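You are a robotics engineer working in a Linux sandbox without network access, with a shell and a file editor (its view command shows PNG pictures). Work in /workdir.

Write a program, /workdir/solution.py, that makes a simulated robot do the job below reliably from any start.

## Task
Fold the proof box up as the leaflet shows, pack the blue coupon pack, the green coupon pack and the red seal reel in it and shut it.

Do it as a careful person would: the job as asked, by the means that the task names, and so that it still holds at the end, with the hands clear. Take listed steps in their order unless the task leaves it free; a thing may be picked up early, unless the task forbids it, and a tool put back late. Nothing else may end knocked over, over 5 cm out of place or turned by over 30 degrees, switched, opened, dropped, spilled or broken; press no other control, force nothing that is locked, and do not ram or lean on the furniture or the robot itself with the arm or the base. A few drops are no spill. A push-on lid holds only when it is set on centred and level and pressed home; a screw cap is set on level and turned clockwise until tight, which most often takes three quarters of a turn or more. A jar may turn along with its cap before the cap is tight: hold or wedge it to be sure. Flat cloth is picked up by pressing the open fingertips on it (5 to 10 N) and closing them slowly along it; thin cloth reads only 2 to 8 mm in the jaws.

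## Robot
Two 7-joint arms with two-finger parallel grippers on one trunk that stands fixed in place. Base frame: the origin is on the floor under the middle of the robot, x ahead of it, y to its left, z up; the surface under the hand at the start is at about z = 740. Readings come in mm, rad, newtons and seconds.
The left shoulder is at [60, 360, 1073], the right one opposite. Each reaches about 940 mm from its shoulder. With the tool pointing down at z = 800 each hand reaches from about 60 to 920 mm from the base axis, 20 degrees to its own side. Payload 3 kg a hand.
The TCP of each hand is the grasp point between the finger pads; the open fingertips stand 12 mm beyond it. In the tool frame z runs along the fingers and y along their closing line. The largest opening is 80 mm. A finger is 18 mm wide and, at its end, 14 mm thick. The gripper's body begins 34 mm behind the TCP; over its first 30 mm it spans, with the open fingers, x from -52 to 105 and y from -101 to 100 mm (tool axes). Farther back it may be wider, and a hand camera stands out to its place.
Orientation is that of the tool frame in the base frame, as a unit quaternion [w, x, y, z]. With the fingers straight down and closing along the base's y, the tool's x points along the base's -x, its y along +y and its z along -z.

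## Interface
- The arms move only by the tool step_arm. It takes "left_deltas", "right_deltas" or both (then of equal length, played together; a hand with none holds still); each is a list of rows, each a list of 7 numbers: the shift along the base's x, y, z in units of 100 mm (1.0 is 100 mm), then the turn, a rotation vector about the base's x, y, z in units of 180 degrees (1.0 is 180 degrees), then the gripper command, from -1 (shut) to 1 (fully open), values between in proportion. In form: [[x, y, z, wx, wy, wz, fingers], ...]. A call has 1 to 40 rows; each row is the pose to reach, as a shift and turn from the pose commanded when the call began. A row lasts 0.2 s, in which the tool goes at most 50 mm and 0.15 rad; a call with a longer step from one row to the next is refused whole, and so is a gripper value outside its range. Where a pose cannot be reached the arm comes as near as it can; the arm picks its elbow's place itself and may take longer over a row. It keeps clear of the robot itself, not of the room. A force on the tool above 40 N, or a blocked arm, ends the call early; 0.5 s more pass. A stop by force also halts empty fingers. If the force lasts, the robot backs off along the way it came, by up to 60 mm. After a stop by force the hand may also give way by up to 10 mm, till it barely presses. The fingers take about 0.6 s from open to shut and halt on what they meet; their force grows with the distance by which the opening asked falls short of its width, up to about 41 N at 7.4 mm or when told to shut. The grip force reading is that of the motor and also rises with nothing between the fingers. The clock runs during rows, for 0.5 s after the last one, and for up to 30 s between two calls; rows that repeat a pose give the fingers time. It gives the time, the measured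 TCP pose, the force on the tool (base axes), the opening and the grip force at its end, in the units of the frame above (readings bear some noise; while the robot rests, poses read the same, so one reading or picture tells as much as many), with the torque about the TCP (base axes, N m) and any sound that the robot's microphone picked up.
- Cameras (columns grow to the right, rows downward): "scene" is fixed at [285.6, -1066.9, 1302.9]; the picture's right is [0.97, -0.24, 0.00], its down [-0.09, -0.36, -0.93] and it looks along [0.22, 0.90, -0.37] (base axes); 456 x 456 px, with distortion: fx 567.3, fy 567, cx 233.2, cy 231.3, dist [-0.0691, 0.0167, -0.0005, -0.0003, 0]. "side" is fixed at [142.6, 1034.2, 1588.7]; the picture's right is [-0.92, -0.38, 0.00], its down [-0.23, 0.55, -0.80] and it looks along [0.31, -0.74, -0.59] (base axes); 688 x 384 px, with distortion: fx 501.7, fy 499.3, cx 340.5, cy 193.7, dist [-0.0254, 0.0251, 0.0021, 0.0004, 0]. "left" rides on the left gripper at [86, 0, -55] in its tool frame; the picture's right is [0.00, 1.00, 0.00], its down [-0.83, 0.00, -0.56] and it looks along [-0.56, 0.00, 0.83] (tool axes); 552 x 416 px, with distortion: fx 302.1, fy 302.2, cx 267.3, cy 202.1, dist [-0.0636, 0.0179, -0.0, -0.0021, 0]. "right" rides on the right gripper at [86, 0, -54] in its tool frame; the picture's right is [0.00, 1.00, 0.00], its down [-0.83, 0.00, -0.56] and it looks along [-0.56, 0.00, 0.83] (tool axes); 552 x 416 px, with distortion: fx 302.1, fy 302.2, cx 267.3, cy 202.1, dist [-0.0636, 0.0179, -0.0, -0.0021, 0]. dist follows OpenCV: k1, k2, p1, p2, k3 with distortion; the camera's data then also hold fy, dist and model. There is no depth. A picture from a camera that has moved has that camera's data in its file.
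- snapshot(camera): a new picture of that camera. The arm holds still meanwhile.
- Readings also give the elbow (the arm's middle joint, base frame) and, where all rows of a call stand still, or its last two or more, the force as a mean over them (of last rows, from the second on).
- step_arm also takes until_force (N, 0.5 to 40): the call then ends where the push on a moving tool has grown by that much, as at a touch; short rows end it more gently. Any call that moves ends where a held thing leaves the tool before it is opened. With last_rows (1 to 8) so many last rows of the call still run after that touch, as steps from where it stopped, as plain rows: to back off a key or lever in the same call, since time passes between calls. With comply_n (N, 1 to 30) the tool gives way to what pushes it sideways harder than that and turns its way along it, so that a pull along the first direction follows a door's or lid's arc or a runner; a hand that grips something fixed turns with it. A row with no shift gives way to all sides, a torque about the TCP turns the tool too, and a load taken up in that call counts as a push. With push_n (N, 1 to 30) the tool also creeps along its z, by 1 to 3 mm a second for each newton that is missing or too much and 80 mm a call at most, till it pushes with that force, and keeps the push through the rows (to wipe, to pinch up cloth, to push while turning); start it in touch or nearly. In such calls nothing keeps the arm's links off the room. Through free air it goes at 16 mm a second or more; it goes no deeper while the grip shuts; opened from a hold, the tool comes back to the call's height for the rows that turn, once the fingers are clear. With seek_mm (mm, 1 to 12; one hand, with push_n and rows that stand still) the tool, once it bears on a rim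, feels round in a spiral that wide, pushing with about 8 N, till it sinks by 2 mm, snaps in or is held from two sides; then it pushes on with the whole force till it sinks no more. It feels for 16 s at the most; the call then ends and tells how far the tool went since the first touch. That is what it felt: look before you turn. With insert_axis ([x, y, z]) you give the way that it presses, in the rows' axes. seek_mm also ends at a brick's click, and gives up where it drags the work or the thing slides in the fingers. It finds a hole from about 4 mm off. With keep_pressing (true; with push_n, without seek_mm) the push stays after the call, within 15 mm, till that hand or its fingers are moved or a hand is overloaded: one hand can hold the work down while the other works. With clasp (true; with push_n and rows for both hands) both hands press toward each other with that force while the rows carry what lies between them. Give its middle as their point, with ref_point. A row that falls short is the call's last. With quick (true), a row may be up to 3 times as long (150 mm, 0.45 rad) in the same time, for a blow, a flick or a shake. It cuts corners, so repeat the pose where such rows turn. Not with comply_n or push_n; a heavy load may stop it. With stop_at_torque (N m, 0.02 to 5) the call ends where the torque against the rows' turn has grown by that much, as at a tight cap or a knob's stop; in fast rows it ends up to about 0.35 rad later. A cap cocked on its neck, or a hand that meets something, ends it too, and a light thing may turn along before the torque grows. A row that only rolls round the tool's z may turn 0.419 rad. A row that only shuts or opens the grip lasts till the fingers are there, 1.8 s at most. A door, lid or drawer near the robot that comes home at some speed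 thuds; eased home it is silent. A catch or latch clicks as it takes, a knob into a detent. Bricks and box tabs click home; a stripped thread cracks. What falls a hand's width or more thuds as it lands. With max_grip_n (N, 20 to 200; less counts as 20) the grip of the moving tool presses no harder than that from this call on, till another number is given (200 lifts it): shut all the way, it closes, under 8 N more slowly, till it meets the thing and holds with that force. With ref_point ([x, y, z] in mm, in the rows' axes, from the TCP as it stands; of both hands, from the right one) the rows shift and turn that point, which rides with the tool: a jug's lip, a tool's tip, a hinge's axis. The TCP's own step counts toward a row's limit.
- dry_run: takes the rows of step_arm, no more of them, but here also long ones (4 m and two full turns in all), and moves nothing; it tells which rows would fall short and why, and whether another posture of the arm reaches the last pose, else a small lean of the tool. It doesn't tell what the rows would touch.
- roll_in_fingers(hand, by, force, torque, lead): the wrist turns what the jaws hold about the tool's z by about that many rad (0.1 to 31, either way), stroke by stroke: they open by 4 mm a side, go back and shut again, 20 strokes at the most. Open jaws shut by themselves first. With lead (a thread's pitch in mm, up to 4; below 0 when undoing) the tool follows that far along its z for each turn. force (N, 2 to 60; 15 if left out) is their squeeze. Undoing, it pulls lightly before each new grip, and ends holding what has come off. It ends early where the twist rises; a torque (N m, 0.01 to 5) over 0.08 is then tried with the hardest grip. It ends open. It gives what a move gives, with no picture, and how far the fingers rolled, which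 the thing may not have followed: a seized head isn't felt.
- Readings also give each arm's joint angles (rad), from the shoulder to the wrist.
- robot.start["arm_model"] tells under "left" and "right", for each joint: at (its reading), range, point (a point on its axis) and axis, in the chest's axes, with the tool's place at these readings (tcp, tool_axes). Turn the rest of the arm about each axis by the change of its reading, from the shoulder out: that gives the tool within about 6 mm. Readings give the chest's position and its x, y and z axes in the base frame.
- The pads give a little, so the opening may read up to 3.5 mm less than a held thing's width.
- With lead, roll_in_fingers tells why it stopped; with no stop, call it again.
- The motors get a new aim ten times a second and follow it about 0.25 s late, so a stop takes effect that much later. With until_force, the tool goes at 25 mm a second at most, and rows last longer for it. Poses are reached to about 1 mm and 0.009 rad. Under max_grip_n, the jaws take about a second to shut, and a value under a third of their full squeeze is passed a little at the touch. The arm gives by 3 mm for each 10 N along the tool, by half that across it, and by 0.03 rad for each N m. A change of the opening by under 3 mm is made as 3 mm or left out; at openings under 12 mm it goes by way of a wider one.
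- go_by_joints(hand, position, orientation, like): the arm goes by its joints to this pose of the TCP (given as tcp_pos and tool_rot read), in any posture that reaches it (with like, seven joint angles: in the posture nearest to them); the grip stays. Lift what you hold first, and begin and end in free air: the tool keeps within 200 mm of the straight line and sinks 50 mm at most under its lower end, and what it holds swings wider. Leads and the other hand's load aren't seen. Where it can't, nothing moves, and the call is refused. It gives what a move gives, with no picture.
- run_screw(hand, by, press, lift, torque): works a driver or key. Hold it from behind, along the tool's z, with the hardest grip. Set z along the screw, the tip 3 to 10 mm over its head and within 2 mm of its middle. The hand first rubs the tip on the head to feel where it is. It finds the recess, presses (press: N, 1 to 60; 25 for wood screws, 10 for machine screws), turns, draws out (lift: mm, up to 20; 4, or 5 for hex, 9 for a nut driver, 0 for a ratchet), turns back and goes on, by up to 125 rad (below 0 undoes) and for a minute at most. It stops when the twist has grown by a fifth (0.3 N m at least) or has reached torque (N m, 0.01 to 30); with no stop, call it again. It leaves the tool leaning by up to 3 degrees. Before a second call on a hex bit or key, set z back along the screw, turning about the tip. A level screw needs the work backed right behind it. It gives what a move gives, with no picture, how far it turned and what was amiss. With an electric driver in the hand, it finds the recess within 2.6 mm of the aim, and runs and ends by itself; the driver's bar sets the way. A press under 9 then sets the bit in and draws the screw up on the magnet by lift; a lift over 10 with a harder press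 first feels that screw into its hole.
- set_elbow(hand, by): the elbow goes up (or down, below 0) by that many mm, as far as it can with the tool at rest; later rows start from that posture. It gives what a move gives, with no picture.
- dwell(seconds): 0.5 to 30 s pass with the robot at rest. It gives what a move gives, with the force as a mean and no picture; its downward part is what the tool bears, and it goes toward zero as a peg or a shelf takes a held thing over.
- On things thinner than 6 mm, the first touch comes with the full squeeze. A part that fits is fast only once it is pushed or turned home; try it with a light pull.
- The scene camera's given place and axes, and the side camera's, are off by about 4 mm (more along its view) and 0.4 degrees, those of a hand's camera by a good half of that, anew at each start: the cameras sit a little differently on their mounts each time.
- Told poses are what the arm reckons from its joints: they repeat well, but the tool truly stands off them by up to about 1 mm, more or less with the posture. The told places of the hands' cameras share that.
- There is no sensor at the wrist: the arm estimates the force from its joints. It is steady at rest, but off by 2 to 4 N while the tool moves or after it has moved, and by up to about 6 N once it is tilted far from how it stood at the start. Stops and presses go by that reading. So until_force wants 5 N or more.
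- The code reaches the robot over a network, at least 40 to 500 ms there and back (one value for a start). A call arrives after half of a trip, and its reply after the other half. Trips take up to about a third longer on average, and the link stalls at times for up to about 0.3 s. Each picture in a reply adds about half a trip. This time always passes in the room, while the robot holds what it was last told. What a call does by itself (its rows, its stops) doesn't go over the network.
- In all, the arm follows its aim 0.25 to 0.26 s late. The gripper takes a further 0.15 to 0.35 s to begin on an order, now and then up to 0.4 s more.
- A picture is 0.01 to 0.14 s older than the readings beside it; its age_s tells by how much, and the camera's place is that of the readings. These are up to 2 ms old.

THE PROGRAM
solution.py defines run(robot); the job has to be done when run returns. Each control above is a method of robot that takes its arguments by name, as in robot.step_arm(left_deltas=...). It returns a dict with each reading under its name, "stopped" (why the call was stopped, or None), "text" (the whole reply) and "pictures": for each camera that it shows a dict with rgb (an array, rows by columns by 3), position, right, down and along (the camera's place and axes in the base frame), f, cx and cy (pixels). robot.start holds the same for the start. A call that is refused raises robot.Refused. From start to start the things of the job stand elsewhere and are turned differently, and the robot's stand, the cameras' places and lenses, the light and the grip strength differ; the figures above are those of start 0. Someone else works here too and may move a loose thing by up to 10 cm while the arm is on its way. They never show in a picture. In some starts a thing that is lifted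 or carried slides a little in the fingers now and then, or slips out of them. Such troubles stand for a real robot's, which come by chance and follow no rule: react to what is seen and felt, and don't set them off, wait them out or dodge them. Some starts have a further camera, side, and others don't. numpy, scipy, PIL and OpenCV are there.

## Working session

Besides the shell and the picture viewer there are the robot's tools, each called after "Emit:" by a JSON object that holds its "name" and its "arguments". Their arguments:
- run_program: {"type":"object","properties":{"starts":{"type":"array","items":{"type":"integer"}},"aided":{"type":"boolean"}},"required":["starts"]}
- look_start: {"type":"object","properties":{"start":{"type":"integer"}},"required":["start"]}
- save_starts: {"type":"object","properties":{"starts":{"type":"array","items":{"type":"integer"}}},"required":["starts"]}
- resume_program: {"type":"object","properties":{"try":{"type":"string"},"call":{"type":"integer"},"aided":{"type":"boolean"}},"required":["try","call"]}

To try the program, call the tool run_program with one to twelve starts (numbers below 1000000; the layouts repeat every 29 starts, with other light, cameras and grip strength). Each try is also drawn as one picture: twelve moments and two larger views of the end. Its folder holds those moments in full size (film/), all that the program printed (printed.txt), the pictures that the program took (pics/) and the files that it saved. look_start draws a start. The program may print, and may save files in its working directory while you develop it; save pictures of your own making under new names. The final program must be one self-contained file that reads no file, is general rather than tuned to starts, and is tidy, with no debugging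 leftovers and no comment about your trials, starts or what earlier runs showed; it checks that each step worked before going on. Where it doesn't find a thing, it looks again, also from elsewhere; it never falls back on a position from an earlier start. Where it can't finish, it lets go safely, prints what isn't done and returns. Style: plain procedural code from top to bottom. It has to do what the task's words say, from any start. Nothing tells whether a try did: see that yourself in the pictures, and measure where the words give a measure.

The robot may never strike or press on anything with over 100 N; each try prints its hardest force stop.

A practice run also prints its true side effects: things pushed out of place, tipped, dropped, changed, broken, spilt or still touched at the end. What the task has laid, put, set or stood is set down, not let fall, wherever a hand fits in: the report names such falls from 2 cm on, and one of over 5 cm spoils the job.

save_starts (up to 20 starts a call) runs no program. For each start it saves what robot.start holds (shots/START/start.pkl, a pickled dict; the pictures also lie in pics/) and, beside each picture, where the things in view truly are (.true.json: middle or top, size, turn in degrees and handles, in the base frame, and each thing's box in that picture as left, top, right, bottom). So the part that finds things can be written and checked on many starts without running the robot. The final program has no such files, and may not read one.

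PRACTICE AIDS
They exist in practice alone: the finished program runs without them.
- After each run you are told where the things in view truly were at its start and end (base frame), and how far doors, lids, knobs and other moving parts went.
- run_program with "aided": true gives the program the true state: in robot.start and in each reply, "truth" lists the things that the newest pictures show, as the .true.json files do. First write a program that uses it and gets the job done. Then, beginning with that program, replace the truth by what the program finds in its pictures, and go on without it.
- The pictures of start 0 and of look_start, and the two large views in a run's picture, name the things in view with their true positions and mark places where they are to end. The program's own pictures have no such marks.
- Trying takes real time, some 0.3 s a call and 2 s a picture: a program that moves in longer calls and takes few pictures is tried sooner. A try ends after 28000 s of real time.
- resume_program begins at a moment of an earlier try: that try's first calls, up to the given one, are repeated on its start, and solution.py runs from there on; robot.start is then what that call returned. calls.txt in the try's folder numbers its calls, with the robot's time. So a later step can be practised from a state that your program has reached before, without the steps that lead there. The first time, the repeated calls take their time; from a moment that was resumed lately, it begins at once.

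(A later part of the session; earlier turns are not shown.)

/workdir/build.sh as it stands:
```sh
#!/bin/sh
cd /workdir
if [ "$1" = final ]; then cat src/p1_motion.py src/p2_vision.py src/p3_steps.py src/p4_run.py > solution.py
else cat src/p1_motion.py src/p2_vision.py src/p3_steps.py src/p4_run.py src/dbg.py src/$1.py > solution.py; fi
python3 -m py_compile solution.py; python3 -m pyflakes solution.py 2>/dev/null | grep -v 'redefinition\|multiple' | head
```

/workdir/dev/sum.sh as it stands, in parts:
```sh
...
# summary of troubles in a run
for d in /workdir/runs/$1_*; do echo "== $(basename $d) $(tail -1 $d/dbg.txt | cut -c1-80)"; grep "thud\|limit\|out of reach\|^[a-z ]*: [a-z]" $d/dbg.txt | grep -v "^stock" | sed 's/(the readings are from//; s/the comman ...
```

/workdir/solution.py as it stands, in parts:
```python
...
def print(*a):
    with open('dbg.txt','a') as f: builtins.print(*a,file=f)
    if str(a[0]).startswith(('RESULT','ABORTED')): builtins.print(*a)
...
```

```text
truly, at the end (base frame, mm): proof box middle [516.0, -103.0, 741.0], turned 3.0 degrees; blue coupon pack middle [530.0, -59.0, 753.0], turned 4.0 degrees; proof box inside top [516.0, -101.0, 743.0], turned 3.0 degrees; green coupon pack middle [546.0, -128.0, 753.0], turned 3.0 degrees; red seal reel middle [463.0, -123.0, 754.0], turned 45.0 degrees; proof box wall top middle [521.0, -186.0, 790.0], turned to 89.4 degrees (shut 90.0, open 0.0); proof box lid middle [516.0, -95.0, 790.0], turned to 92.5 degrees (shut 90.0, open 0.0); proof box lid flap middle [520.0, -178.0, 770.0], turned to 87.1 degrees (shut 90.0, open 0.0); proof box inner wall middle [520.0, -182.0, 766.0], turned to 89.8 degrees (shut 90.0, open 0.0); proof box front wall middle [521.0, -189.0, 766.0], turned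 to 89.4 degrees (shut 90.0, open 0.0); proof box right front ear middle [583.0, -183.0, 766.0], turned to 89.6 degrees (shut 90.0, open 0.0); proof box left front ear middle [458.0, -189.0, 766.0], turned to 89.6 degrees (shut 90.0, open 0.0); proof box right lid wing middle [603.0, -94.0, 771.0], turned to 89.0 degrees (shut 90.0, open 0.0); proof box right side middle [608.0, -98.0, 766.0], turned to 89.2 degrees (shut 90.0, open 0.0); proof box left lid wing middle [429.0, -103.0, 771.0], turned to 88.6 degrees (shut 90.0, open 0.0); proof box left side middle [425.0, -107.0, 766.0], turned to 89.2 degrees (shut 90.0, open 0.0)
truly, parts that move: proof box front wall turns from 90 (shut) to 0 (open) degrees: -0 at the start, -0 to 91.4 on the way, 89.4 at the end; proof box wall top turns from 90 (shut) to 0 (open) degrees: -0 at the start, -0 to 98.1 on the way, 89.4 at the end; proof box right side turns from 90 (shut) to 0 (open) degrees: 0 at the start, 0 to 146.1 on the way, 89.2 at the end; proof box right front ear turns from 90 (shut) to 0 (open) degrees: -0 at the start, -27.7 to 145 on the way, 89.6 at the end; proof box inner wall turns from 90 (shut) to 0 (open) degrees: 0 at the start, 0 to 107.8 on the way, 89.8 at the end; proof box left side turns from 90 (shut) to 0 (open) degrees: -0 at the start, -0 to 145.2 on the way, 89.2 at the end; proof box left front ear turns from 90 (shut) to 0 (open) degrees: -0 at the start, -25.4 to 144 on the way, 89.6 at the end; proof box back wall turns from 90 (shut) to 0 (open) degrees: -0 at the start, -0.3 to 90.6 on the way, 87.6 at the end
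RESULT None

start 170: the program ran to its end; ended at 1024 s after 552 calls; force stops 0; side effects: none; picture: runs/138_start170/film.png
truly, at the start (base frame, mm): proof box middle [434.0, -100.0, 741.0], turned -10.0 degrees; blue coupon pack middle [366.0, 428.0, 750.0], turned -10.0 degrees; proof box inside top [435.0, -98.0, 743.0], turned -10.0 degrees; green coupon pack middle [599.0, 350.0, 750.0], turned -179.0 degrees; red seal reel middle [557.0, -405.0, 751.0], turned 161.0 degrees; proof box right front ear middle [528.0, -231.0, 741.0], turned to -0.0 degrees (shut 90.0, open 0.0); proof box front wall middle [415.0, -209.0, 741.0], turned to -0.0 degrees (shut 90.0, open 0.0); proof box wall top middle [410.0, -236.0, 741.0], turned to -0.0 degrees (shut 90.0, open 0.0); proof box inner wall middle [405.0, -263.0, 741.0], turned to 0.0 degrees (shut 90.0, open 0.0); proof box right side middle [548.0, -121.0, 741.0], turned to 0.0 degrees (shut 90.0, open 0.0); proof box left front ear middle [301.0, -190.0, 741.0], turned to -0.0 degrees (shut 90.0, open 0.0); proof box left side middle [320.0, -80.0, 741.0], turned to 0.0 degrees (shut 90.0, open 0.0); proof box right back ear middle [567.0, -12.0, 741.0], turned to 0.0 degrees (shut 90.0, open 0.0); proof box back wall middle [454.0, 9.0, 741.0], turned to -0.0 degrees (shut 90.0, open 0.0); proof box lid flap middle [490.0, 212.0, 741.0], turned to 0.0 degrees (shut 90.0, open 0.0); proof box left back ear middle [340.0, 29.0, 741.0], turned to 0.0 degrees (shut 90.0, open 0.0)
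truly, at the end (base frame, mm): proof box middle [474.0, -104.0, 741.0], turned -1.0 degrees; blue coupon pack middle [490.0, -60.0, 753.0], turned -1.0 degrees; proof box inside top [474.0, -102.0, 743.0], turned -1.0 degrees; green coupon pack middle [501.0, -131.0, 753.0], turned 179.0 degrees; red seal reel middle [420.0, -120.0, 754.0], turned 158.0 degrees; proof box wall top middle [472.0, -187.0, 789.0], turned to 90.9 degrees (shut 90.0, open 0.0); proof box lid middle [474.0, -97.0, 789.0], turned to 93.1 degrees (shut 90.0, open 0.0); proof box lid flap middle [472.0, -179.0, 769.0], turned to 86.5 degrees (shut 90.0, open 0.0); proof box inner wall middle [472.0, -183.0, 766.0], turned to 88.2 degrees (shut 90.0, open 0.0); proof box front wall middle [472.0, -191.0, 766.0], turned to 89.4 degrees (shut 90.0, open 0.0); proof box right front ear middle [534.0, -189.0, 766.0], turned to 89.6 degrees (shut 90.0, open 0.0); proof box right lid wing middle [561.0, -102.0, 770.0], turned to 89.0 degrees (shut 90.0, open 0.0); proof box left front ear middle [409.0, -186.0, 766.0], turned to 89.6 degrees (shut 90.0, open 0.0); proof box right side middle [565.0, -106.0, 766.0], turned to 89.3 degrees (shut 90.0, open 0.0); proof box left lid wing middle [386.0, -98.0, 770.0], turned to 88.6 degrees (shut 90.0, open 0.0); proof box left side middle [382.0, -102.0, 766.0], turned to 89.3 degrees (shut 90.0, open 0.0)
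truly, parts that move: proof box right front ear turns from 90 (shut) to 0 (open) degrees: -0 at the start, -26.8 to 144.6 on the way, 89.6 at the end; proof box front wall turns from 90 (shut) to 0 (open) degrees: -0 at the start, -0 to 91.1 on the way, 89.4 at the end; proof box wall top turns from 90 (shut) to 0 (open) degrees: -0 at the start, -0 to 97.7 on the way, 90.9 at the end; proof box inner wall turns from 90 (shut) to 0 (open) degrees: 0 at the start, 0 to 101.7 on the way, 88.2 at the end; proof box right side turns from 90 (shut) to 0 (open) degrees: 0 at the start, 0 to 145.8 on the way, 89.3 at the end; proof box left front ear turns from 90 (shut) to 0 (open) degrees: -0 at the start, -24.8 to 145.3 on the way, 89.6 at the end; proof box left side turns from 90 (shut) to 0 (open) degrees: 0 at the start, 0 to 145 on the way, 89.3 at the end; proof box right back ear turns from 90 (shut) to 0 (open) degrees: 0 at the start, -26.8 to 160.8 on the way, 89.4 at the end
RESULT None

start 171: the program ran to its end; ended at 890 s after 552 calls; force stops 0; side effects: none; picture: runs/138_start171/film.png
truly, at the start (base frame, mm): proof box middle [654.0, -23.0, 741.0], turned 2.0 degrees; blue coupon pack middle [647.0, 391.0, 750.0], turned -117.0 degrees; proof box inside top [654.0, -21.0, 743.0], turned 2.0 degrees; green coupon pack middle [755.0, 369.0, 750.0], turned 123.0 degrees; red seal reel middle [597.0, -346.0, 751.0], turned 148.0 degrees; proof box left lid wing middle [542.0, 193.0, 741.0], turned to 0.0 degrees (shut 90.0, open 0.0); proof box left front ear middle [541.0, -139.0, 741.0], turned to -0.0 degrees (shut 90.0, open 0.0); proof box inner wall middle [658.0, -188.0, 741.0], turned to 0.0 degrees (shut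 90.0, open 0.0); proof box wall top middle [658.0, -161.0, 741.0], turned to -0.0 degrees (shut 90.0, open 0.0); proof box front wall middle [657.0, -134.0, 741.0], turned to -0.0 degrees (shut 90.0, open 0.0); proof box lid flap middle [645.0, 294.0, 741.0], turned to 0.0 degrees (shut 90.0, open 0.0); proof box lid middle [648.0, 193.0, 741.0], turned to 0.0 degrees (shut 90.0, open 0.0); proof box left back ear middle [535.0, 84.0, 741.0], turned to 0.0 degrees (shut 90.0, open 0.0); proof box left side middle [538.0, -26.0, 741.0], turned to 0.0 degrees (shut 90.0, open 0.0); proof box back wall middle [651.0, 88.0, 741.0], turned to -0.0 degrees (shut 90.0, open 0.0); proof box right front ear middle [772.0, -132.0, 741.0], turned to -0.0 degrees (shut 90.0, open 0.0)
truly, at the end (base frame, mm): proof box middle [580.0, -118.0, 741.0], turned -1.0 degrees; proof box inside top [580.0, -116.0, 743.0], turned -1.0 degrees; green coupon pack middle [607.0, -145.0, 753.0], turned 179.0 degrees; red seal reel middle [527.0, -135.0, 754.0], turned 140.0 degrees; proof box wall top middle [579.0, -201.0, 790.0], turned to 89.5 degrees (shut 90.0, open 0.0); proof box lid middle [580.0, -110.0, 789.0], turned to 92.7 degrees (shut 90.0, open 0.0); proof box lid flap middle [579.0, -193.0, 770.0], turned to 86.9 degrees (shut 90.0, open 0.0); proof box inner wall middle [579.0, -197.0, 766.0], turned to 89.7 degrees (shut 90.0, open 0.0); proof box front wall middle [579.0, -204.0, 766.0], turned to 89.4 degrees (shut 90.0, open 0.0); proof box right front ear middle [642.0, -202.0, 766.0], turned to 89.6 degrees (shut 90.0, open 0.0); proof box right lid wing middle [668.0, -115.0, 771.0], turned to 88.8 degrees (shut 90.0, open 0.0); proof box left front ear middle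 [517.0, -200.0, 766.0], turned to 89.6 degrees (shut 90.0, open 0.0); proof box right side middle [672.0, -119.0, 766.0], turned to 89.2 degrees (shut 90.0, open 0.0); proof box left lid wing middle [493.0, -112.0, 771.0], turned to 88.3 degrees (shut 90.0, open 0.0); proof box left side middle [488.0, -116.0, 766.0], turned to 89.2 degrees (shut 90.0, open 0.0); proof box back wall middle [581.0, -30.0, 766.0], turned to 87.3 degrees (shut 90.0, open 0.0)
truly, parts that move: proof box left lid wing turns from 90 (shut) to 0 (open) degrees: 0 at the start, 0 to 151.1 on the way, 88.3 at the end; proof box left front ear turns from 90 (shut) to 0 (open) degrees: -0 at the start, -26.2 to 145.6 on the way, 89.6 at the end; proof box inner wall turns from 90 (shut) to 0 (open) degrees: 0 at the start, 0 to 109 on the way, 89.7 at the end; proof box wall top turns from 90 (shut) to 0 (open) degrees: -0 at the start, -0 to 97.3 on the way, 89.5 at the end; proof box front wall turns from 90 (shut) to 0 (open) degrees: -0 at the start, -0 to 91.3 on the way, 89.4 at the end; proof box lid flap turns from 90 (shut) to 0 (open) degrees: 0 at the start, 0 to 115.3 on the way, 86.9 at the end; proof box lid turns from 90 (shut) to 0 (open) degrees: 0 at the start, -0.2 to 92.7 on the way, 92.7 at the end; proof box left back ear turns from 90 (shut) to 0 (open) degrees: 0 at the start, -26.2 to 161.6 on the way, 89.4 at the end
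RESULT None

start 172: the program ran to its end; ended at 971 s after 636 calls; force stops 0; side effects: none; picture: runs/138_start172/film.png
truly, at the start (base frame, mm): proof box middle [614.0, -26.0, 741.0], turned 50.0 degrees; blue coupon pack middle [736.0, 325.0, 750.0], turned -136.0 degrees; proof box inside top [612.0, -25.0, 743.0], turned 50.0 degrees; green coupon pack middle [519.0, 465.0, 750.0], turned 172.0 degrees; red seal reel middle [598.0, -354.0, 751.0], turned 96.0 degrees; proof box left front ear middle [626.0, -187.0, 741.0], turned to -0.0 degrees (shut 90.0, open 0.0); proof box left side middle [539.0, -115.0, 741.0], turned to 0.0 degrees (shut 90.0, open 0.0); proof box wall top middle [720.0, -115.0, 741.0], turned to -0.0 degrees (shut 90.0, open 0.0); proof box front wall middle [699.0, -98.0, 741.0], turned to -0.0 degrees (shut 90.0, open 0.0); proof box inner wall middle [740.0, -133.0, 741.0], turned to 0.0 degrees (shut 90.0, open 0.0); proof box left back ear middle [455.0, -44.0, 741.0], turned to 0.0 degrees (shut 90.0, open 0.0); proof box right lid wing middle [513.0, 195.0, 741.0], turned to 0.0 degrees (shut 90.0, open 0.0); proof box right front ear middle [774.0, -10.0, 741.0], turned to -0.0 degrees (shut 90.0, open 0.0); proof box back wall middle [529.0, 45.0, 741.0], turned to -0.0 degrees (shut 90.0, open 0.0); proof box right back ear middle [603.0, 133.0, 741.0], turned to 0.0 degrees (shut 90.0, open 0.0); proof box right side middle [688.0, 62.0, 741.0], turned to 0.0 degrees (shut 90.0, open 0.0)
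truly, at the end (base frame, mm): proof box middle [556.0, -125.0, 741.0], turned -1.0 degrees; blue coupon pack middle [572.0, -82.0, 753.0], turned 180.0 degrees; proof box inside top [556.0, -123.0, 743.0], turned -1.0 degrees; green coupon pack middle [583.0, -151.0, 753.0], turned 179.0 degrees; red seal reel middle [504.0, -142.0, 754.0], turned 101.0 degrees; proof box wall top middle [555.0, -208.0, 790.0], turned to 89.0 degrees (shut 90.0, open 0.0); proof box lid middle [556.0, -118.0, 789.0], turned to 92.7 degrees (shut 90.0, open 0.0); proof box lid flap middle [555.0, -200.0, 770.0], turned to 86.9 degrees (shut 90.0, open 0.0); proof box inner wall middle [555.0, -205.0, 766.0], turned to 90.1 degrees (shut 90.0, open 0.0); proof box front wall middle [555.0, -212.0, 766.0], turned to 89.4 degrees (shut 90.0, open 0.0); proof box right front ear middle [618.0, -209.0, 766.0], turned to 89.6 degrees (shut 90.0, open 0.0); proof box right lid wing middle [644.0, -122.0, 771.0], turned to 88.9 degrees (shut 90.0, open 0.0); proof box right side middle [648.0, -126.0, 766.0], turned to 89.2 degrees (shut 90.0, open 0.0); proof box left front ear middle [493.0, -207.0, 766.0], turned to 89.6 degrees (shut 90.0, open 0.0); proof box left lid wing middle [469.0, -120.0, 771.0], turned to 88.5 degrees (shut 90.0, open 0.0); proof box left side middle [465.0, -124.0, 766.0], turned to 89.2 degrees (shut 90.0, open 0.0)
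truly, parts that move: proof box left front ear turns from 90 (shut) to 0 (open) degrees: -0 at the start, -20.6 to 148 on the way, 89.6 at the end; proof box left side turns from 90 (shut) to 0 (open) degrees: 0 at the start, 0 to 143.5 on the way, 89.2 at the end; proof box wall top turns from 90 (shut) to 0 (open) degrees: -0 at the start, -0 to 97.8 on the way, 89 at the end; proof box front wall turns from 90 (shut) to 0 (open) degrees: -0 at the start, -0.1 to 91.8 on the way, 89.4 at the end; proof box inner wall turns from 90 (shut) to 0 (open) degrees: 0 at the start, 0 to 108.7 on the way, 90.1 at the end; proof box left back ear turns from 90 (shut) to 0 (open) degrees: 0 at the start, -20.5 to 162.5 on the way, 89.4 at the end; proof box right lid wing turns from 90 (shut) to 0 (open) degrees: 0 at the start, 0 to 152 on the way, 88.9 at the end; proof box right front ear turns from 90 (shut) to 0 (open) degrees: -0 at the start, -25.9 to 143.9 on the way, 89.6 at the end
RESULT None

start 173: the program ran to its end; ended at 906 s after 599 calls; force stops 0; side effects: none; picture: runs/138_start173/film.png
truly, at the start (base frame, mm): proof box middle [550.0, -106.0, 741.0], turned 20.0 degrees; blue coupon pack middle [449.0, 277.0, 750.0], turned -150.0 degrees; proof box inside top [549.0, -105.0, 743.0], turned 20.0 degrees; green coupon pack middle [453.0, 384.0, 750.0], turned 171.0 degrees; red seal reel middle [481.0, -380.0, 751.0], turned -137.0 degrees; proof box inner wall middle [605.0, -262.0, 741.0], turned to 0.0 degrees (shut 90.0, open 0.0); proof box wall top middle [596.0, -236.0, 741.0], turned to -0.0 degrees (shut 90.0, open 0.0); proof box front wall middle [587.0, -210.0, 741.0], turned to -0.0 degrees (shut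 90.0, open 0.0); proof box left front ear middle [479.0, -251.0, 741.0], turned to -0.0 degrees (shut 90.0, open 0.0); leaflet middle [826.0, -185.0, 873.0], turned -77.0 degrees; proof box right front ear middle [696.0, -173.0, 741.0], turned to -0.0 degrees (shut 90.0, open 0.0); proof box right lid wing middle [575.0, 136.0, 741.0], turned to 0.0 degrees (shut 90.0, open 0.0); proof box lid flap middle [442.0, 192.0, 741.0], turned to 0.0 degrees (shut 90.0, open 0.0); proof box left side middle [441.0, -145.0, 741.0], turned to 0.0 degrees (shut 90.0, open 0.0); proof box right side middle [658.0, -67.0, 741.0], turned to 0.0 degrees (shut 90.0, open 0.0); proof box lid middle [476.0, 97.0, 741.0], turned to 0.0 degrees (shut 90.0, open 0.0)
truly, at the end (base frame, mm): proof box middle [499.0, -112.0, 741.0], turned 0.0 degrees; blue coupon pack middle [514.0, -69.0, 753.0], turned -180.0 degrees; proof box inside top [499.0, -111.0, 743.0], turned 0.0 degrees; green coupon pack middle [526.0, -140.0, 753.0], turned -180.0 degrees; proof box wall top middle [499.0, -196.0, 790.0], turned to 88.6 degrees (shut 90.0, open 0.0); proof box lid middle [499.0, -105.0, 790.0], turned to 92.6 degrees (shut 90.0, open 0.0); proof box lid flap middle [499.0, -187.0, 770.0], turned to 86.9 degrees (shut 90.0, open 0.0); proof box inner wall middle [499.0, -192.0, 766.0], turned to 90.7 degrees (shut 90.0, open 0.0); proof box front wall middle [499.0, -199.0, 766.0], turned to 89.4 degrees (shut 90.0, open 0.0); proof box right lid wing middle [587.0, -108.0, 771.0], turned to 88.7 degrees (shut 90.0, open 0.0); proof box left front ear middle [437.0, -196.0, 766.0], turned to 89.6 degrees (shut 90.0, open 0.0); proof box right side middle [591.0, -112.0, 766.0], turned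 to 89.2 degrees (shut 90.0, open 0.0); proof box left lid wing middle [412.0, -108.0, 771.0], turned to 88.3 degrees (shut 90.0, open 0.0); proof box left side middle [407.0, -112.0, 766.0], turned to 89.2 degrees (shut 90.0, open 0.0); proof box back wall middle [499.0, -24.0, 766.0], turned to 87.3 degrees (shut 90.0, open 0.0); proof box right back ear middle [564.0, -29.0, 766.0], turned to 89.4 degrees (shut 90.0, open 0.0)
truly, parts that move: proof box inner wall turns from 90 (shut) to 0 (open) degrees: 0 at the start, 0 to 108.8 on the way, 90.7 at the end; proof box wall top turns from 90 (shut) to 0 (open) degrees: -0 at the start, -0 to 97.1 on the way, 88.6 at the end; proof box front wall turns from 90 (shut) to 0 (open) degrees: -0 at the start, -0 to 91.3 on the way, 89.4 at the end; proof box left front ear turns from 90 (shut) to 0 (open) degrees: -0 at the start, -24.2 to 144.3 on the way, 89.6 at the end; proof box right front ear turns from 90 (shut) to 0 (open) degrees: -0 at the start, -26.3 to 142.7 on the way, 89.6 at the end; proof box right lid wing turns from 90 (shut) to 0 (open) degrees: 0 at the start, 0 to 151.7 on the way, 88.7 at the end; proof box lid flap turns from 90 (shut) to 0 (open) degrees: 0 at the start, 0 to 117.6 on the way, 86.9 at the end; proof box left side turns from 90 (shut) to 0 (open) degrees: 0 at the start, 0 to 144.8 on the way, 89.2 at the end
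RESULT None

start 174: the program ran to its end; ended at 792 s after 464 calls; force stops 1, the hardest at 40 N; side effects: none; picture: runs/138_start174/film.png
truly, at the start (base frame, mm): proof box middle [574.0, 46.0, 741.0], turned -25.0 degrees; blue coupon pack middle [466.0, 379.0, 750.0], turned 57.0 degrees; proof box inside top [574.0, 48.0, 743.0], turned -25.0 degrees; green coupon pack middle [727.0, 391.0, 750.0], turned 135.0 degrees; red seal reel middle [532.0, -254.0, 751.0], turned -31.0 degrees; proof box left lid wing middle [572.0, 290.0, 741.0], turned to 0.0 degrees (shut 90.0, open 0.0); proof box left back ear middle [516.0, 195.0, 741.0], turned to 0.0 degrees (shut 90.0, open 0.0); proof box inner wall middle [503.0, -103.0, 741.0], turned to 0.0 degrees (shut 90.0, open 0.0); proof box wall top middle [515.0, -79.0, 741.0], turned to -0.0 degrees (shut 90.0, open 0.0); proof box front wall middle [527.0, -54.0, 741.0], turned to -0.0 degrees (shut 90.0, open 0.0); proof box right front ear middle [630.0, -104.0, 741.0], turned to -0.0 degrees (shut 90.0, open 0.0); proof box lid middle [666.0, 242.0, 741.0], turned to 0.0 degrees (shut 90.0, open 0.0); proof box left front ear middle [421.0, -6.0, 741.0], turned to -0.0 degrees (shut 90.0, open 0.0); proof box back wall middle [621.0, 147.0, 741.0], turned to -0.0 degrees (shut 90.0, open 0.0); proof box left side middle [469.0, 96.0, 741.0], turned to 0.0 degrees (shut 90.0, open 0.0); proof box lid flap middle [709.0, 334.0, 741.0], turned to 0.0 degrees (shut 90.0, open 0.0)
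truly, at the end (base frame, mm): proof box middle [570.0, -118.0, 741.0], turned -3.0 degrees; blue coupon pack middle [586.0, -78.0, 753.0], turned -3.0 degrees; proof box inside top [570.0, -117.0, 743.0], turned -3.0 degrees; green coupon pack middle [596.0, -148.0, 753.0], turned 177.0 degrees; red seal reel middle [516.0, -134.0, 754.0], turned -33.0 degrees; proof box lid middle [570.0, -111.0, 789.0], turned to 92.6 degrees (shut 90.0, open 0.0); proof box left lid wing middle [482.0, -110.0, 771.0], turned to 88.6 degrees (shut 90.0, open 0.0); proof box left back ear middle [509.0, -31.0, 766.0], turned to 89.4 degrees (shut 90.0, open 0.0); proof box left side middle [478.0, -113.0, 766.0], turned to 89.2 degrees (shut 90.0, open 0.0); proof box back wall middle [574.0, -31.0, 766.0], turned to 87.3 degrees (shut 90.0, open 0.0); proof box wall top middle [565.0, -202.0, 790.0], turned to 88.4 degrees (shut 90.0, open 0.0); proof box left front ear middle [503.0, -198.0, 766.0], turned to 89.6 degrees (shut 90.0, open 0.0); proof box lid flap middle [566.0, -193.0, 770.0], turned to 86.9 degrees (shut 90.0, open 0.0); proof box inner wall middle [565.0, -198.0, 766.0], turned to 90.7 degrees (shut 90.0, open 0.0); proof box right back ear middle [639.0, -38.0, 766.0], turned to 89.4 degrees (shut 90.0, open 0.0); proof box front wall middle [565.0, -205.0, 766.0], turned to 89.4 degrees (shut 90.0, open 0.0)
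truly, parts that move: proof box left lid wing turns from 90 (shut) to 0 (open) degrees: 0 at the start, 0 to 151.2 on the way, 88.6 at the end; proof box left back ear turns from 90 (shut) to 0 (open) degrees: 0 at the start, -18.5 to 162.3 on the way, 89.4 at the end; proof box inner wall turns from 90 (shut) to 0 (open) degrees: 0 at the start, 0 to 107.4 on the way, 90.7 at the end; proof box wall top turns from 90 (shut) to 0 (open) degrees: -0 at the start, -0 to 97.3 on the way, 88.4 at the end; proof box front wall turns from 90 (shut) to 0 (open) degrees: -0 at the start, -0 to 91.7 on the way, 89.4 at the end; proof box right front ear turns from 90 (shut) to 0 (open) degrees: -0 at the start, -27.9 to 143.9 on the way, 89.6 at the end; proof box lid turns from 90 (shut) to 0 (open) degrees: 0 at the start, -0.3 to 92.6 on the way, 92.6 at the end; proof box left front ear turns from 90 (shut) to 0 (open) degrees: -0 at the start, -18.6 to 143.7 on the way, 89.6 at the end
RESULT None

start 175: the program ran to its end; ended at 1084 s after 589 calls; force stops 0; side effects: none; picture: runs/138_start175/film.png
truly, at the start (base frame, mm): proof box middle [389.0, 32.0, 741.0], turned 3.0 degrees; blue coupon pack middle [322.0, 469.0, 750.0], turned -134.0 degrees; proof box inside top [389.0, 34.0, 743.0], turned 3.0 degrees; green coupon pack middle [633.0, 329.0, 750.0], turned 9.0 degrees; red seal reel middle [572.0, -326.0, 751.0], turned 156.0 degrees; proof box lid flap middle [372.0, 349.0, 741.0], turned to 0.0 degrees (shut 90.0, open 0.0); proof box right lid wing middle [482.0, 257.0, 741.0], turned to 0.0 degrees (shut 90.0, open 0.0); proof box right front ear middle [511.0, -74.0, 741.0], turned to -0.0 degrees (shut 90.0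, open 0.0); proof box lid middle [377.0, 248.0, 741.0], turned to 0.0 degrees (shut 90.0, open 0.0); leaflet middle [756.0, 55.0, 873.0], turned -99.0 degrees; proof box inner wall middle [398.0, -133.0, 741.0], turned to 0.0 degrees (shut 90.0, open 0.0); proof box wall top middle [397.0, -106.0, 741.0], turned to -0.0 degrees (shut 90.0, open 0.0); proof box front wall middle [395.0, -78.0, 741.0], turned to -0.0 degrees (shut 90.0, open 0.0); proof box right side middle [505.0, 39.0, 741.0], turned to 0.0 degrees (shut 90.0, open 0.0); proof box right back ear middle [498.0, 149.0, 741.0], turned to 0.0 degrees (shut 90.0, open 0.0); proof box left lid wing middle [272.0, 245.0, 741.0], turned to 0.0 degrees (shut 90.0, open 0.0)
truly, at the end (base frame, mm): proof box middle [444.0, -107.0, 741.0], turned 0.0 degrees; blue coupon pack middle [457.0, -64.0, 753.0], turned -178.0 degrees; proof box inside top [444.0, -106.0, 743.0], turned 0.0 degrees; green coupon pack middle [472.0, -134.0, 753.0], turned 1.0 degrees; red seal reel middle [390.0, -126.0, 754.0], turned 158.0 degrees; proof box lid middle [444.0, -100.0, 789.0], turned to 92.6 degrees (shut 90.0, open 0.0); proof box left lid wing middle [356.0, -104.0, 771.0], turned to 89.0 degrees (shut 90.0, open 0.0); proof box left back ear middle [378.0, -24.0, 766.0], turned to 89.4 degrees (shut 90.0, open 0.0); proof box left side middle [352.0, -108.0, 766.0], turned to 89.2 degrees (shut 90.0, open 0.0); proof box back wall middle [443.0, -20.0, 766.0], turned to 87.4 degrees (shut 90.0, open 0.0); proof box wall top middle [444.0, -191.0, 790.0], turned to 89.4 degrees (shut 90.0, open 0.0); proof box left front ear middle [382.0, -191.0, 766.0], turned to 89.6 degrees (shut 90.0, open 0.0); proof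 box lid flap middle [444.0, -182.0, 770.0], turned to 87.0 degrees (shut 90.0, open 0.0); proof box inner wall middle [444.0, -187.0, 766.0], turned to 89.8 degrees (shut 90.0, open 0.0); proof box right back ear middle [508.0, -23.0, 766.0], turned to 89.4 degrees (shut 90.0, open 0.0); proof box front wall middle [444.0, -194.0, 766.0], turned to 89.4 degrees (shut 90.0, open 0.0)
truly, parts that move: proof box lid flap turns from 90 (shut) to 0 (open) degrees: 0 at the start, 0 to 120 on the way, 87 at the end; proof box right lid wing turns from 90 (shut) to 0 (open) degrees: 0 at the start, 0 to 151.8 on the way, 89.2 at the end; proof box right front ear turns from 90 (shut) to 0 (open) degrees: -0 at the start, -24.4 to 143 on the way, 89.6 at the end; proof box lid turns from 90 (shut) to 0 (open) degrees: 0 at the start, -0.2 to 92.6 on the way, 92.6 at the end; proof box inner wall turns from 90 (shut) to 0 (open) degrees: 0 at the start, -0.4 to 108.3 on the way, 89.8 at the end; proof box wall top turns from 90 (shut) to 0 (open) degrees: -0 at the start, -0.6 to 97.3 on the way, 89.4 at the end; proof box front wall turns from 90 (shut) to 0 (open) degrees: -0 at the start, -0 to 91.7 on the way, 89.4 at the end; proof box right side turns from 90 (shut) to 0 (open) degrees: 0 at the start, 0 to 144.9 on the way, 89.2 at the end
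RESULT None
```

```bash
cd /workdir; cp -r src src_v3; for d in runs/138_*; do echo "== $(basename $d) inj $(grep -c INJECT $d/dbg.txt)"; grep "thud\|limit\|out of reach\|^[a-z ]*: [a-z]" $d/dbg.txt | grep -v "^stock\|injected" | sed 's/(the readings are from//; s/the commanded pose is now the measured//; s/the force on the tool passed its//' | cut -c1-230; done; echo; for d in runs/136_* runs/125_* runs/117_*; do grep -H "limit" $d/dbg.txt | grep "  #" | sed 's/(the readings are from//; s/the commanded pose is now the measured//; s/the force on the tool passed its//; s,runs/,,; s,/dbg.txt,,' | cut -c1-250; done
```

```text
== 138_start164 inj 6
park blue coupon pack: stopped in row 6 (left hand): the held thing left the tool;  one
== 138_start165 inj 4
  #545 [970] persist/shut/tuck_flap stopped in row 2 (left hand):  limit at 40 N   ('r', [482.0, -206.0, 808.0], [-0.6, -1.3, -0.4])
shut: stopped in row 2 (left hand):  limit at 40 N  after the stop);  one
== 138_start166 inj 9
== 138_start167 inj 6
  #170 [262] let_go/let_go/grip stopped in row 1 (left hand):  limit at 40 N   ('l', [506.0, -85.0, 757.0], [-2.0, 1.4, 3.3])
pack blue coupon pack: the blue coupon pack is not where it was
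== 138_start168 inj 4
  #31 [49] do_the_job/persist/slide_box stopped in row 12 (right hand):  limit at 40 N (the readings are fro ('l', [412.0, 127.0, 755.0], [-0.1, -1.0, -0.1]) ('r', [376.0, -230.0, 757.0], [-1.5, -0.4, 2.4])
slide box: stopped in row 12 (right hand):  limit at 40 N  after the stop);  one
  #114 [182] fold_lengthwise/fold/let_up stopped in row 3 (right hand):  limit at 40 N  ('r', [441.0, -114.0, 758.0], [0.2, 0.4, 0.3])
== 138_start169 inj 9
  #486 [718] persist/let_go/let_go stopped in row 3 (right hand):  limit at 40 N  ('r', [505.0, 101.0, 757.0], [-0.8, -1.4, 0.6])
  #504 [743] persist/let_go/let_go stopped in row 2 (right hand):  limit at 40 N  ('r', [505.0, 100.0, 757.0], [-2.1, -2.7, 1.4])
== 138_start170 inj 4
  #227 [416] persist/locate/locate  heard: thud ('l', [486.0, 97.0, 976.0], [0.0, -0.2, -1.0]) ('r', [485.0, -162.0, 976.0], [1.4, -1.8, -0.6])
pack green coupon pack: the green coupon pack has moved
== 138_start171 inj 4
park red seal reel: the red seal reel has moved
== 138_start172 inj 6
pack red seal reel: stopped in row 3 (right hand): the held thing left the tool;  one
== 138_start173 inj 8
pack blue coupon pack: the blue coupon pack is not where it was
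== 138_start174 inj 0
  #442 [741] shut/swing_lid/let_up stopped in row 3 (right hand):  limit at 40 N  ('r', [565.0, -208.0, 806.0], [-1.7, 2.1, 3.6])
== 138_start175 inj 6

136_start146:  #77 [128] fold_lengthwise/fold/let_up stopped in row 2 (right hand):  limit at 40 N  ('r', [493.0, -118.0, 758.0], [0.1, 1.3, -0.7])
136_start147:  #76 [127] fold_lengthwise/fold/let_up stopped in row 2 (right hand):  limit at 40 N  ('r', [539.0, -113.0, 757.0], [1.8, 1.1, 1.7])
136_start147:  #217 [401] swing_back_wall_up/start_lid/pry stopped in row 1 (right hand):  limit at 40 N  ('l', [514.0, 232.0, 753.0], [-0.7, -0.5, 0.8])
136_start149:  #54 [81] fold_lengthwise/hold/press stopped in row 3 (right hand):  limit at 40 N  ('r', [602.0, -114.0, 758.0], [-1.1, -1.1, -0.4])
125_start130:  #78 [125] fold_lengthwise/fold/let_up stopped in row 3 (right hand):  limit at 40 N  ('r', [545.0, -117.0, 758.0], [0.7, 0.4, -2.1])
125_start130:  #192 [346] do_the_job/persist/roll_front stopped in row 12 (left hand):  limit at 40 N  ('r', [507.0, -189.0, 777.0], [-0.3, 1.8, -1.7])
125_start131:  #122 [174] fold_lengthwise/fold/let_up stopped in row 2 (right hand):  limit at 40 N  ('r', [603.0, -113.0, 758.0], [-1.3, 0.1, 2.7])
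125_start131:  #476 [776] persist/shut/tuck_flap stopped in row 2 (left hand):  limit at 40 N   ('r', [571.0, -205.0, 809.0], [-0.3, -0.6, 2.0])
125_start135:  #93 [140] fold_lengthwise/fold/let_up stopped in row 3 (right hand):  limit at 40 N  ('r', [546.0, -109.0, 757.0], [-0.7, -0.6, -1.5])
125_start139:  #31 [41] do_the_job/persist/slide_box stopped in row 12 (right hand):  limit at 40 N (the readings are fro ('l', [410.0, 126.0, 756.0], [3.2, -1.0, 0.0]) ('r', [374.0, -231.0, 757.0], [-0.2, -0.8, -1.2])
117_start119:  #518 [1032] shut/swing_lid/push_back_wall_up stopped in row 16 (left hand):  limit at 46 N  ('l', [573.0, -9.0, 804.0], [0.1, 1.9, -0.9])
117_start119:  #540 [1078] shut/swing_lid/push_back_wall_up stopped in row 16 (left hand):  limit at 44 N  ('l', [575.0, -44.0, 804.0], [-2.5, 2.4, 0.4])
117_start119:  #562 [1125] shut/swing_lid/push_back_wall_up stopped in row 17 (left hand):  limit at 40 N  ('l', [578.0, -75.0, 802.0], [1.8, 2.0, -1.1])
117_start125:  #92 [132] fold_lengthwise/fold/let_up stopped in row 3 (right hand):  limit at 40 N  ('r', [524.0, -118.0, 757.0], [0.9, 0.3, 0.9])
```

```bash
cd /workdir && ./build.sh final && wc -l solution.py && python3 -m pyflakes solution.py; awk 'length>130' solution.py | wc -l; grep -n "#" solution.py | grep -v -- "-----"; python3 - <<'EOF'
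import ast,re
src=open('/workdir/solution.py').read(); t=ast.parse(src)
for n in t.body:
    names=[n.name] if isinstance(n,(ast.FunctionDef,ast.ClassDef)) else [x.id for tg in getattr(n,'targets',[]) for x in ast.walk(tg) if isinstance(x,ast.Name)]
    for k in names:
        if len(re.findall(r'\b'+k+r'\b',src))<2: print('unused',k)
print([w for w in ('open(','pickle','truth','debug','trial','start 0') if w in src])
EOF
cp solution.py final_v2.py
```

```text
1524 solution.py
2
167:        if stopped and "left the tool" in stopped and not S.held:  # card that was squeezed has given way
665:            views += overlook((-90, 85), 5)  # from one place, a short panel looks the same flat and half raised
1511:    for name in WINGS:  # an item that slipped out may have bent them open
unused run
[]
python3.13: No module named pyflakes
```

Emit:
{"name": "run_program", "arguments": {"starts": [176,177,178,179,180,181,182,183,184,185,186,187]}}

```text
start 176: the program ran to its end; ended at 751 s after 443 calls; force stops 0; side effects: none; picture: runs/139_start176/film.png
truly, at the start (base frame, mm): proof box middle [470.0, -186.0, 741.0], turned -17.0 degrees; blue coupon pack middle [452.0, 268.0, 750.0], turned -103.0 degrees; proof box inside top [470.0, -185.0, 743.0], turned -17.0 degrees; green coupon pack middle [488.0, 413.0, 750.0], turned 143.0 degrees; red seal reel middle [588.0, -457.0, 751.0], turned 93.0 degrees; proof box right front ear middle [548.0, -327.0, 741.0], turned to -0.0 degrees (shut 90.0, open 0.0); proof box lid flap middle [561.0, 117.0, 741.0], turned to 0.0 degrees (shut 90.0, open 0.0); proof box front wall middle [438.0, -292.0, 741.0], turned to -0.0 degrees (shut 90.0, open 0.0); proof box wall top middle [430.0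, -319.0, 741.0], turned to -0.0 degrees (shut 90.0, open 0.0); proof box inner wall middle [422.0, -344.0, 741.0], turned to 0.0 degrees (shut 90.0, open 0.0); proof box right side middle [581.0, -220.0, 741.0], turned to 0.0 degrees (shut 90.0, open 0.0); proof box lid middle [532.0, 21.0, 741.0], turned to 0.0 degrees (shut 90.0, open 0.0); proof box left lid wing middle [432.0, 54.0, 741.0], turned to 0.0 degrees (shut 90.0, open 0.0); proof box right lid wing middle [634.0, -7.0, 741.0], turned to 0.0 degrees (shut 90.0, open 0.0); proof box left front ear middle [327.0, -261.0, 741.0], turned to -0.0 degrees (shut 90.0, open 0.0); proof box back wall middle [502.0, -80.0, 741.0], turned to -0.0 degrees (shut 90.0, open 0.0)
truly, at the end (base frame, mm): proof box middle [507.0, -113.0, 741.0], turned -1.0 degrees; blue coupon pack middle [522.0, -69.0, 753.0], turned -1.0 degrees; proof box inside top [507.0, -112.0, 743.0], turned -1.0 degrees; green coupon pack middle [533.0, -140.0, 753.0], turned 180.0 degrees; red seal reel middle [454.0, -131.0, 754.0], turned 93.0 degrees; proof box wall top middle [506.0, -197.0, 790.0], turned to 88.7 degrees (shut 90.0, open 0.0); proof box lid middle [507.0, -106.0, 790.0], turned to 92.6 degrees (shut 90.0, open 0.0); proof box lid flap middle [506.0, -189.0, 770.0], turned to 87.0 degrees (shut 90.0, open 0.0); proof box inner wall middle [506.0, -193.0, 766.0], turned to 90.5 degrees (shut 90.0, open 0.0); proof box front wall middle [505.0, -200.0, 766.0], turned to 89.4 degrees (shut 90.0, open 0.0); proof box right front ear middle [568.0, -198.0, 766.0], turned to 89.6 degrees (shut 90.0, open 0.0); proof box right lid wing middle [594.0, -111.0, 771.0], turned to 88.7 degrees (shut 90.0, open 0.0); proof box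 left front ear middle [443.0, -196.0, 766.0], turned to 89.6 degrees (shut 90.0, open 0.0); proof box right side middle [598.0, -115.0, 766.0], turned to 89.2 degrees (shut 90.0, open 0.0); proof box left lid wing middle [419.0, -108.0, 771.0], turned to 88.8 degrees (shut 90.0, open 0.0); proof box left side middle [415.0, -112.0, 766.0], turned to 89.2 degrees (shut 90.0, open 0.0)
truly, parts that move: proof box right front ear turns from 90 (shut) to 0 (open) degrees: -0 at the start, -26.6 to 143.7 on the way, 89.6 at the end; proof box lid flap turns from 90 (shut) to 0 (open) degrees: 0 at the start, 0 to 118.4 on the way, 87 at the end; proof box front wall turns from 90 (shut) to 0 (open) degrees: -0 at the start, -0 to 91.6 on the way, 89.4 at the end; proof box wall top turns from 90 (shut) to 0 (open) degrees: -0 at the start, -0 to 97.4 on the way, 88.7 at the end; proof box inner wall turns from 90 (shut) to 0 (open) degrees: 0 at the start, 0 to 108.7 on the way, 90.5 at the end; proof box right side turns from 90 (shut) to 0 (open) degrees: 0 at the start, 0 to 145.7 on the way, 89.2 at the end; proof box lid turns from 90 (shut) to 0 (open) degrees: 0 at the start, -0.2 to 92.6 on the way, 92.6 at the end; proof box left lid wing turns from 90 (shut) to 0 (open) degrees: 0 at the start, 0 to 151.7 on the way, 88.8 at the end
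The box is folded, packed and shut.

start 177: the program ran to its end; ended at 854 s after 484 calls; force stops 0; side effects: none; picture: runs/139_start177/film.png
truly, at the start (base frame, mm): proof box middle [687.0, -70.0, 741.0], turned 11.0 degrees; blue coupon pack middle [582.0, 476.0, 750.0], turned 107.0 degrees; proof box inside top [686.0, -69.0, 743.0], turned 11.0 degrees; green coupon pack middle [789.0, 371.0, 750.0], turned 68.0 degrees; red seal reel middle [589.0, -322.0, 751.0], turned 131.0 degrees; proof box lid flap middle [627.0, 241.0, 741.0], turned to 0.0 degrees (shut 90.0, open 0.0); proof box lid middle [646.0, 142.0, 741.0], turned to 0.0 degrees (shut 90.0, open 0.0); proof box left front ear middle [595.0, -202.0, 741.0], turned to -0.0 degrees (shut 90.0, open 0.0); proof box left lid wing middle [542.0, 125.0, 741.0], turned to 0.0 degrees (shut 90.0, open 0.0); proof box right lid wing middle [749.0, 165.0, 741.0], turned to 0.0 degrees (shut 90.0, open 0.0); proof box left side middle [573.0, -92.0, 741.0], turned to 0.0 degrees (shut 90.0, open 0.0); proof box back wall middle [666.0, 38.0, 741.0], turned to -0.0 degrees (shut 90.0, open 0.0); proof box front wall middle [708.0, -179.0, 741.0], turned to -0.0 degrees (shut 90.0, open 0.0); proof box wall top middle [713.0, -206.0, 741.0], turned to -0.0 degrees (shut 90.0, open 0.0); proof box inner wall middle [718.0, -232.0, 741.0], turned to 0.0 degrees (shut 90.0, open 0.0); proof box left back ear middle [553.0, 16.0, 741.0], turned to 0.0 degrees (shut 90.0, open 0.0)
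truly, at the end (base frame, mm): proof box middle [576.0, -117.0, 741.0], turned 1.0 degrees; blue coupon pack middle [591.0, -73.0, 753.0], turned -179.0 degrees; proof box inside top [576.0, -115.0, 743.0], turned 1.0 degrees; green coupon pack middle [602.0, -142.0, 753.0], turned 180.0 degrees; red seal reel middle [524.0, -134.0, 754.0], turned 131.0 degrees; proof box wall top middle [577.0, -200.0, 790.0], turned to 90.1 degrees (shut 90.0, open 0.0); proof box lid middle [576.0, -110.0, 789.0], turned to 92.7 degrees (shut 90.0, open 0.0); proof box lid flap middle [577.0, -192.0, 770.0], turned to 86.9 degrees (shut 90.0, open 0.0); proof box inner wall middle [577.0, -196.0, 766.0], turned to 89.1 degrees (shut 90.0, open 0.0); proof box front wall middle [577.0, -204.0, 766.0], turned to 89.4 degrees (shut 90.0, open 0.0); proof box right front ear middle [639.0, -200.0, 766.0], turned to 89.6 degrees (shut 90.0, open 0.0); proof box right lid wing middle [664.0, -112.0, 771.0], turned to 88.7 degrees (shut 90.0, open 0.0); proof box left front ear middle [514.0, -201.0, 766.0], turned to 89.6 degrees (shut 90.0, open 0.0); proof box right side middle [668.0, -116.0, 766.0], turned to 89.2 degrees (shut 90.0, open 0.0); proof box left lid wing middle [489.0, -114.0, 771.0], turned to 88.3 degrees (shut 90.0, open 0.0); proof box left side middle [484.0, -118.0, 766.0], turned to 89.2 degrees (shut 90.0, open 0.0)
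truly, parts that move: proof box lid flap turns from 90 (shut) to 0 (open) degrees: 0 at the start, 0 to 114.8 on the way, 86.9 at the end; proof box lid turns from 90 (shut) to 0 (open) degrees: 0 at the start, -0.1 to 92.7 on the way, 92.7 at the end; proof box left front ear turns from 90 (shut) to 0 (open) degrees: -0 at the start, -21 to 146.2 on the way, 89.6 at the end; proof box left lid wing turns from 90 (shut) to 0 (open) degrees: 0 at the start, 0 to 151.2 on the way, 88.3 at the end; proof box right lid wing turns from 90 (shut) to 0 (open) degrees: 0 at the start, 0 to 152.1 on the way, 88.7 at the end; proof box left side turns from 90 (shut) to 0 (open) degrees: 0 at the start, 0 to 143.6 on the way, 89.2 at the end; proof box back wall turns from 90 (shut) to 0 (open) degrees: -0 at the start, -0.2 to 90.6 on the way, 87.3 at the end; proof box front wall turns from 90 (shut) to 0 (open) degrees: -0 at the start, -0 to 91.5 on the way, 89.4 at the end
The box is folded, packed and shut.

start 178: the program ran to its end; ended at 833 s after 458 calls; force stops 0; side effects: none; picture: runs/139_start178/film.png
truly, at the start (base frame, mm): proof box middle [588.0, -153.0, 741.0], turned 26.0 degrees; blue coupon pack middle [544.0, 230.0, 750.0], turned -22.0 degrees; proof box inside top [588.0, -151.0, 743.0], turned 26.0 degrees; green coupon pack middle [838.0, 262.0, 750.0], turned 137.0 degrees; red seal reel middle [554.0, -556.0, 751.0], turned 60.0 degrees; proof box left front ear middle [535.0, -305.0, 741.0], turned to -0.0 degrees (shut 90.0, open 0.0); proof box left side middle [485.0, -204.0, 741.0], turned to 0.0 degrees (shut 90.0, open 0.0); proof box lid flap middle [447.0, 131.0, 741.0], turned to 0.0 degrees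 (shut 90.0, open 0.0); proof box front wall middle [637.0, -252.0, 741.0], turned to -0.0 degrees (shut 90.0, open 0.0); proof box wall top middle [650.0, -277.0, 741.0], turned to -0.0 degrees (shut 90.0, open 0.0); proof box inner wall middle [662.0, -301.0, 741.0], turned to -0.0 degrees (shut 90.0, open 0.0); proof box right lid wing middle [586.0, 91.0, 741.0], turned to 0.0 degrees (shut 90.0, open 0.0); proof box lid middle [492.0, 41.0, 741.0], turned to -0.0 degrees (shut 90.0, open 0.0); proof box left back ear middle [436.0, -105.0, 741.0], turned to 0.0 degrees (shut 90.0, open 0.0); proof box left lid wing middle [396.0, -3.0, 741.0], turned to 0.0 degrees (shut 90.0, open 0.0); proof box right front ear middle [742.0, -202.0, 741.0], turned to -0.0 degrees (shut 90.0, open 0.0)
truly, at the end (base frame, mm): proof box middle [581.0, -112.0, 741.0], turned 0.0 degrees; blue coupon pack middle [594.0, -70.0, 753.0], turned 1.0 degrees; proof box inside top [581.0, -111.0, 743.0], turned 0.0 degrees; green coupon pack middle [607.0, -139.0, 753.0], turned 180.0 degrees; red seal reel middle [529.0, -132.0, 754.0], turned 62.0 degrees; proof box wall top middle [582.0, -196.0, 790.0], turned to 89.5 degrees (shut 90.0, open 0.0); proof box lid middle [581.0, -105.0, 789.0], turned to 92.8 degrees (shut 90.0, open 0.0); proof box lid flap middle [582.0, -188.0, 769.0], turned to 86.8 degrees (shut 90.0, open 0.0); proof box inner wall middle [582.0, -192.0, 766.0], turned to 89.7 degrees (shut 90.0, open 0.0); proof box front wall middle [582.0, -199.0, 766.0], turned to 89.4 degrees (shut 90.0, open 0.0); proof box right front ear middle [644.0, -196.0, 766.0], turned to 89.6 degrees (shut 90.0, open 0.0); proof box left front ear middle [519.0, -196.0, 766.0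], turned to 89.6 degrees (shut 90.0, open 0.0); proof box right lid wing middle [669.0, -108.0, 771.0], turned to 89.1 degrees (shut 90.0, open 0.0); proof box right side middle [673.0, -112.0, 766.0], turned to 89.2 degrees (shut 90.0, open 0.0); proof box left lid wing middle [494.0, -109.0, 771.0], turned to 88.2 degrees (shut 90.0, open 0.0); proof box left side middle [490.0, -113.0, 766.0], turned to 89.2 degrees (shut 90.0, open 0.0)
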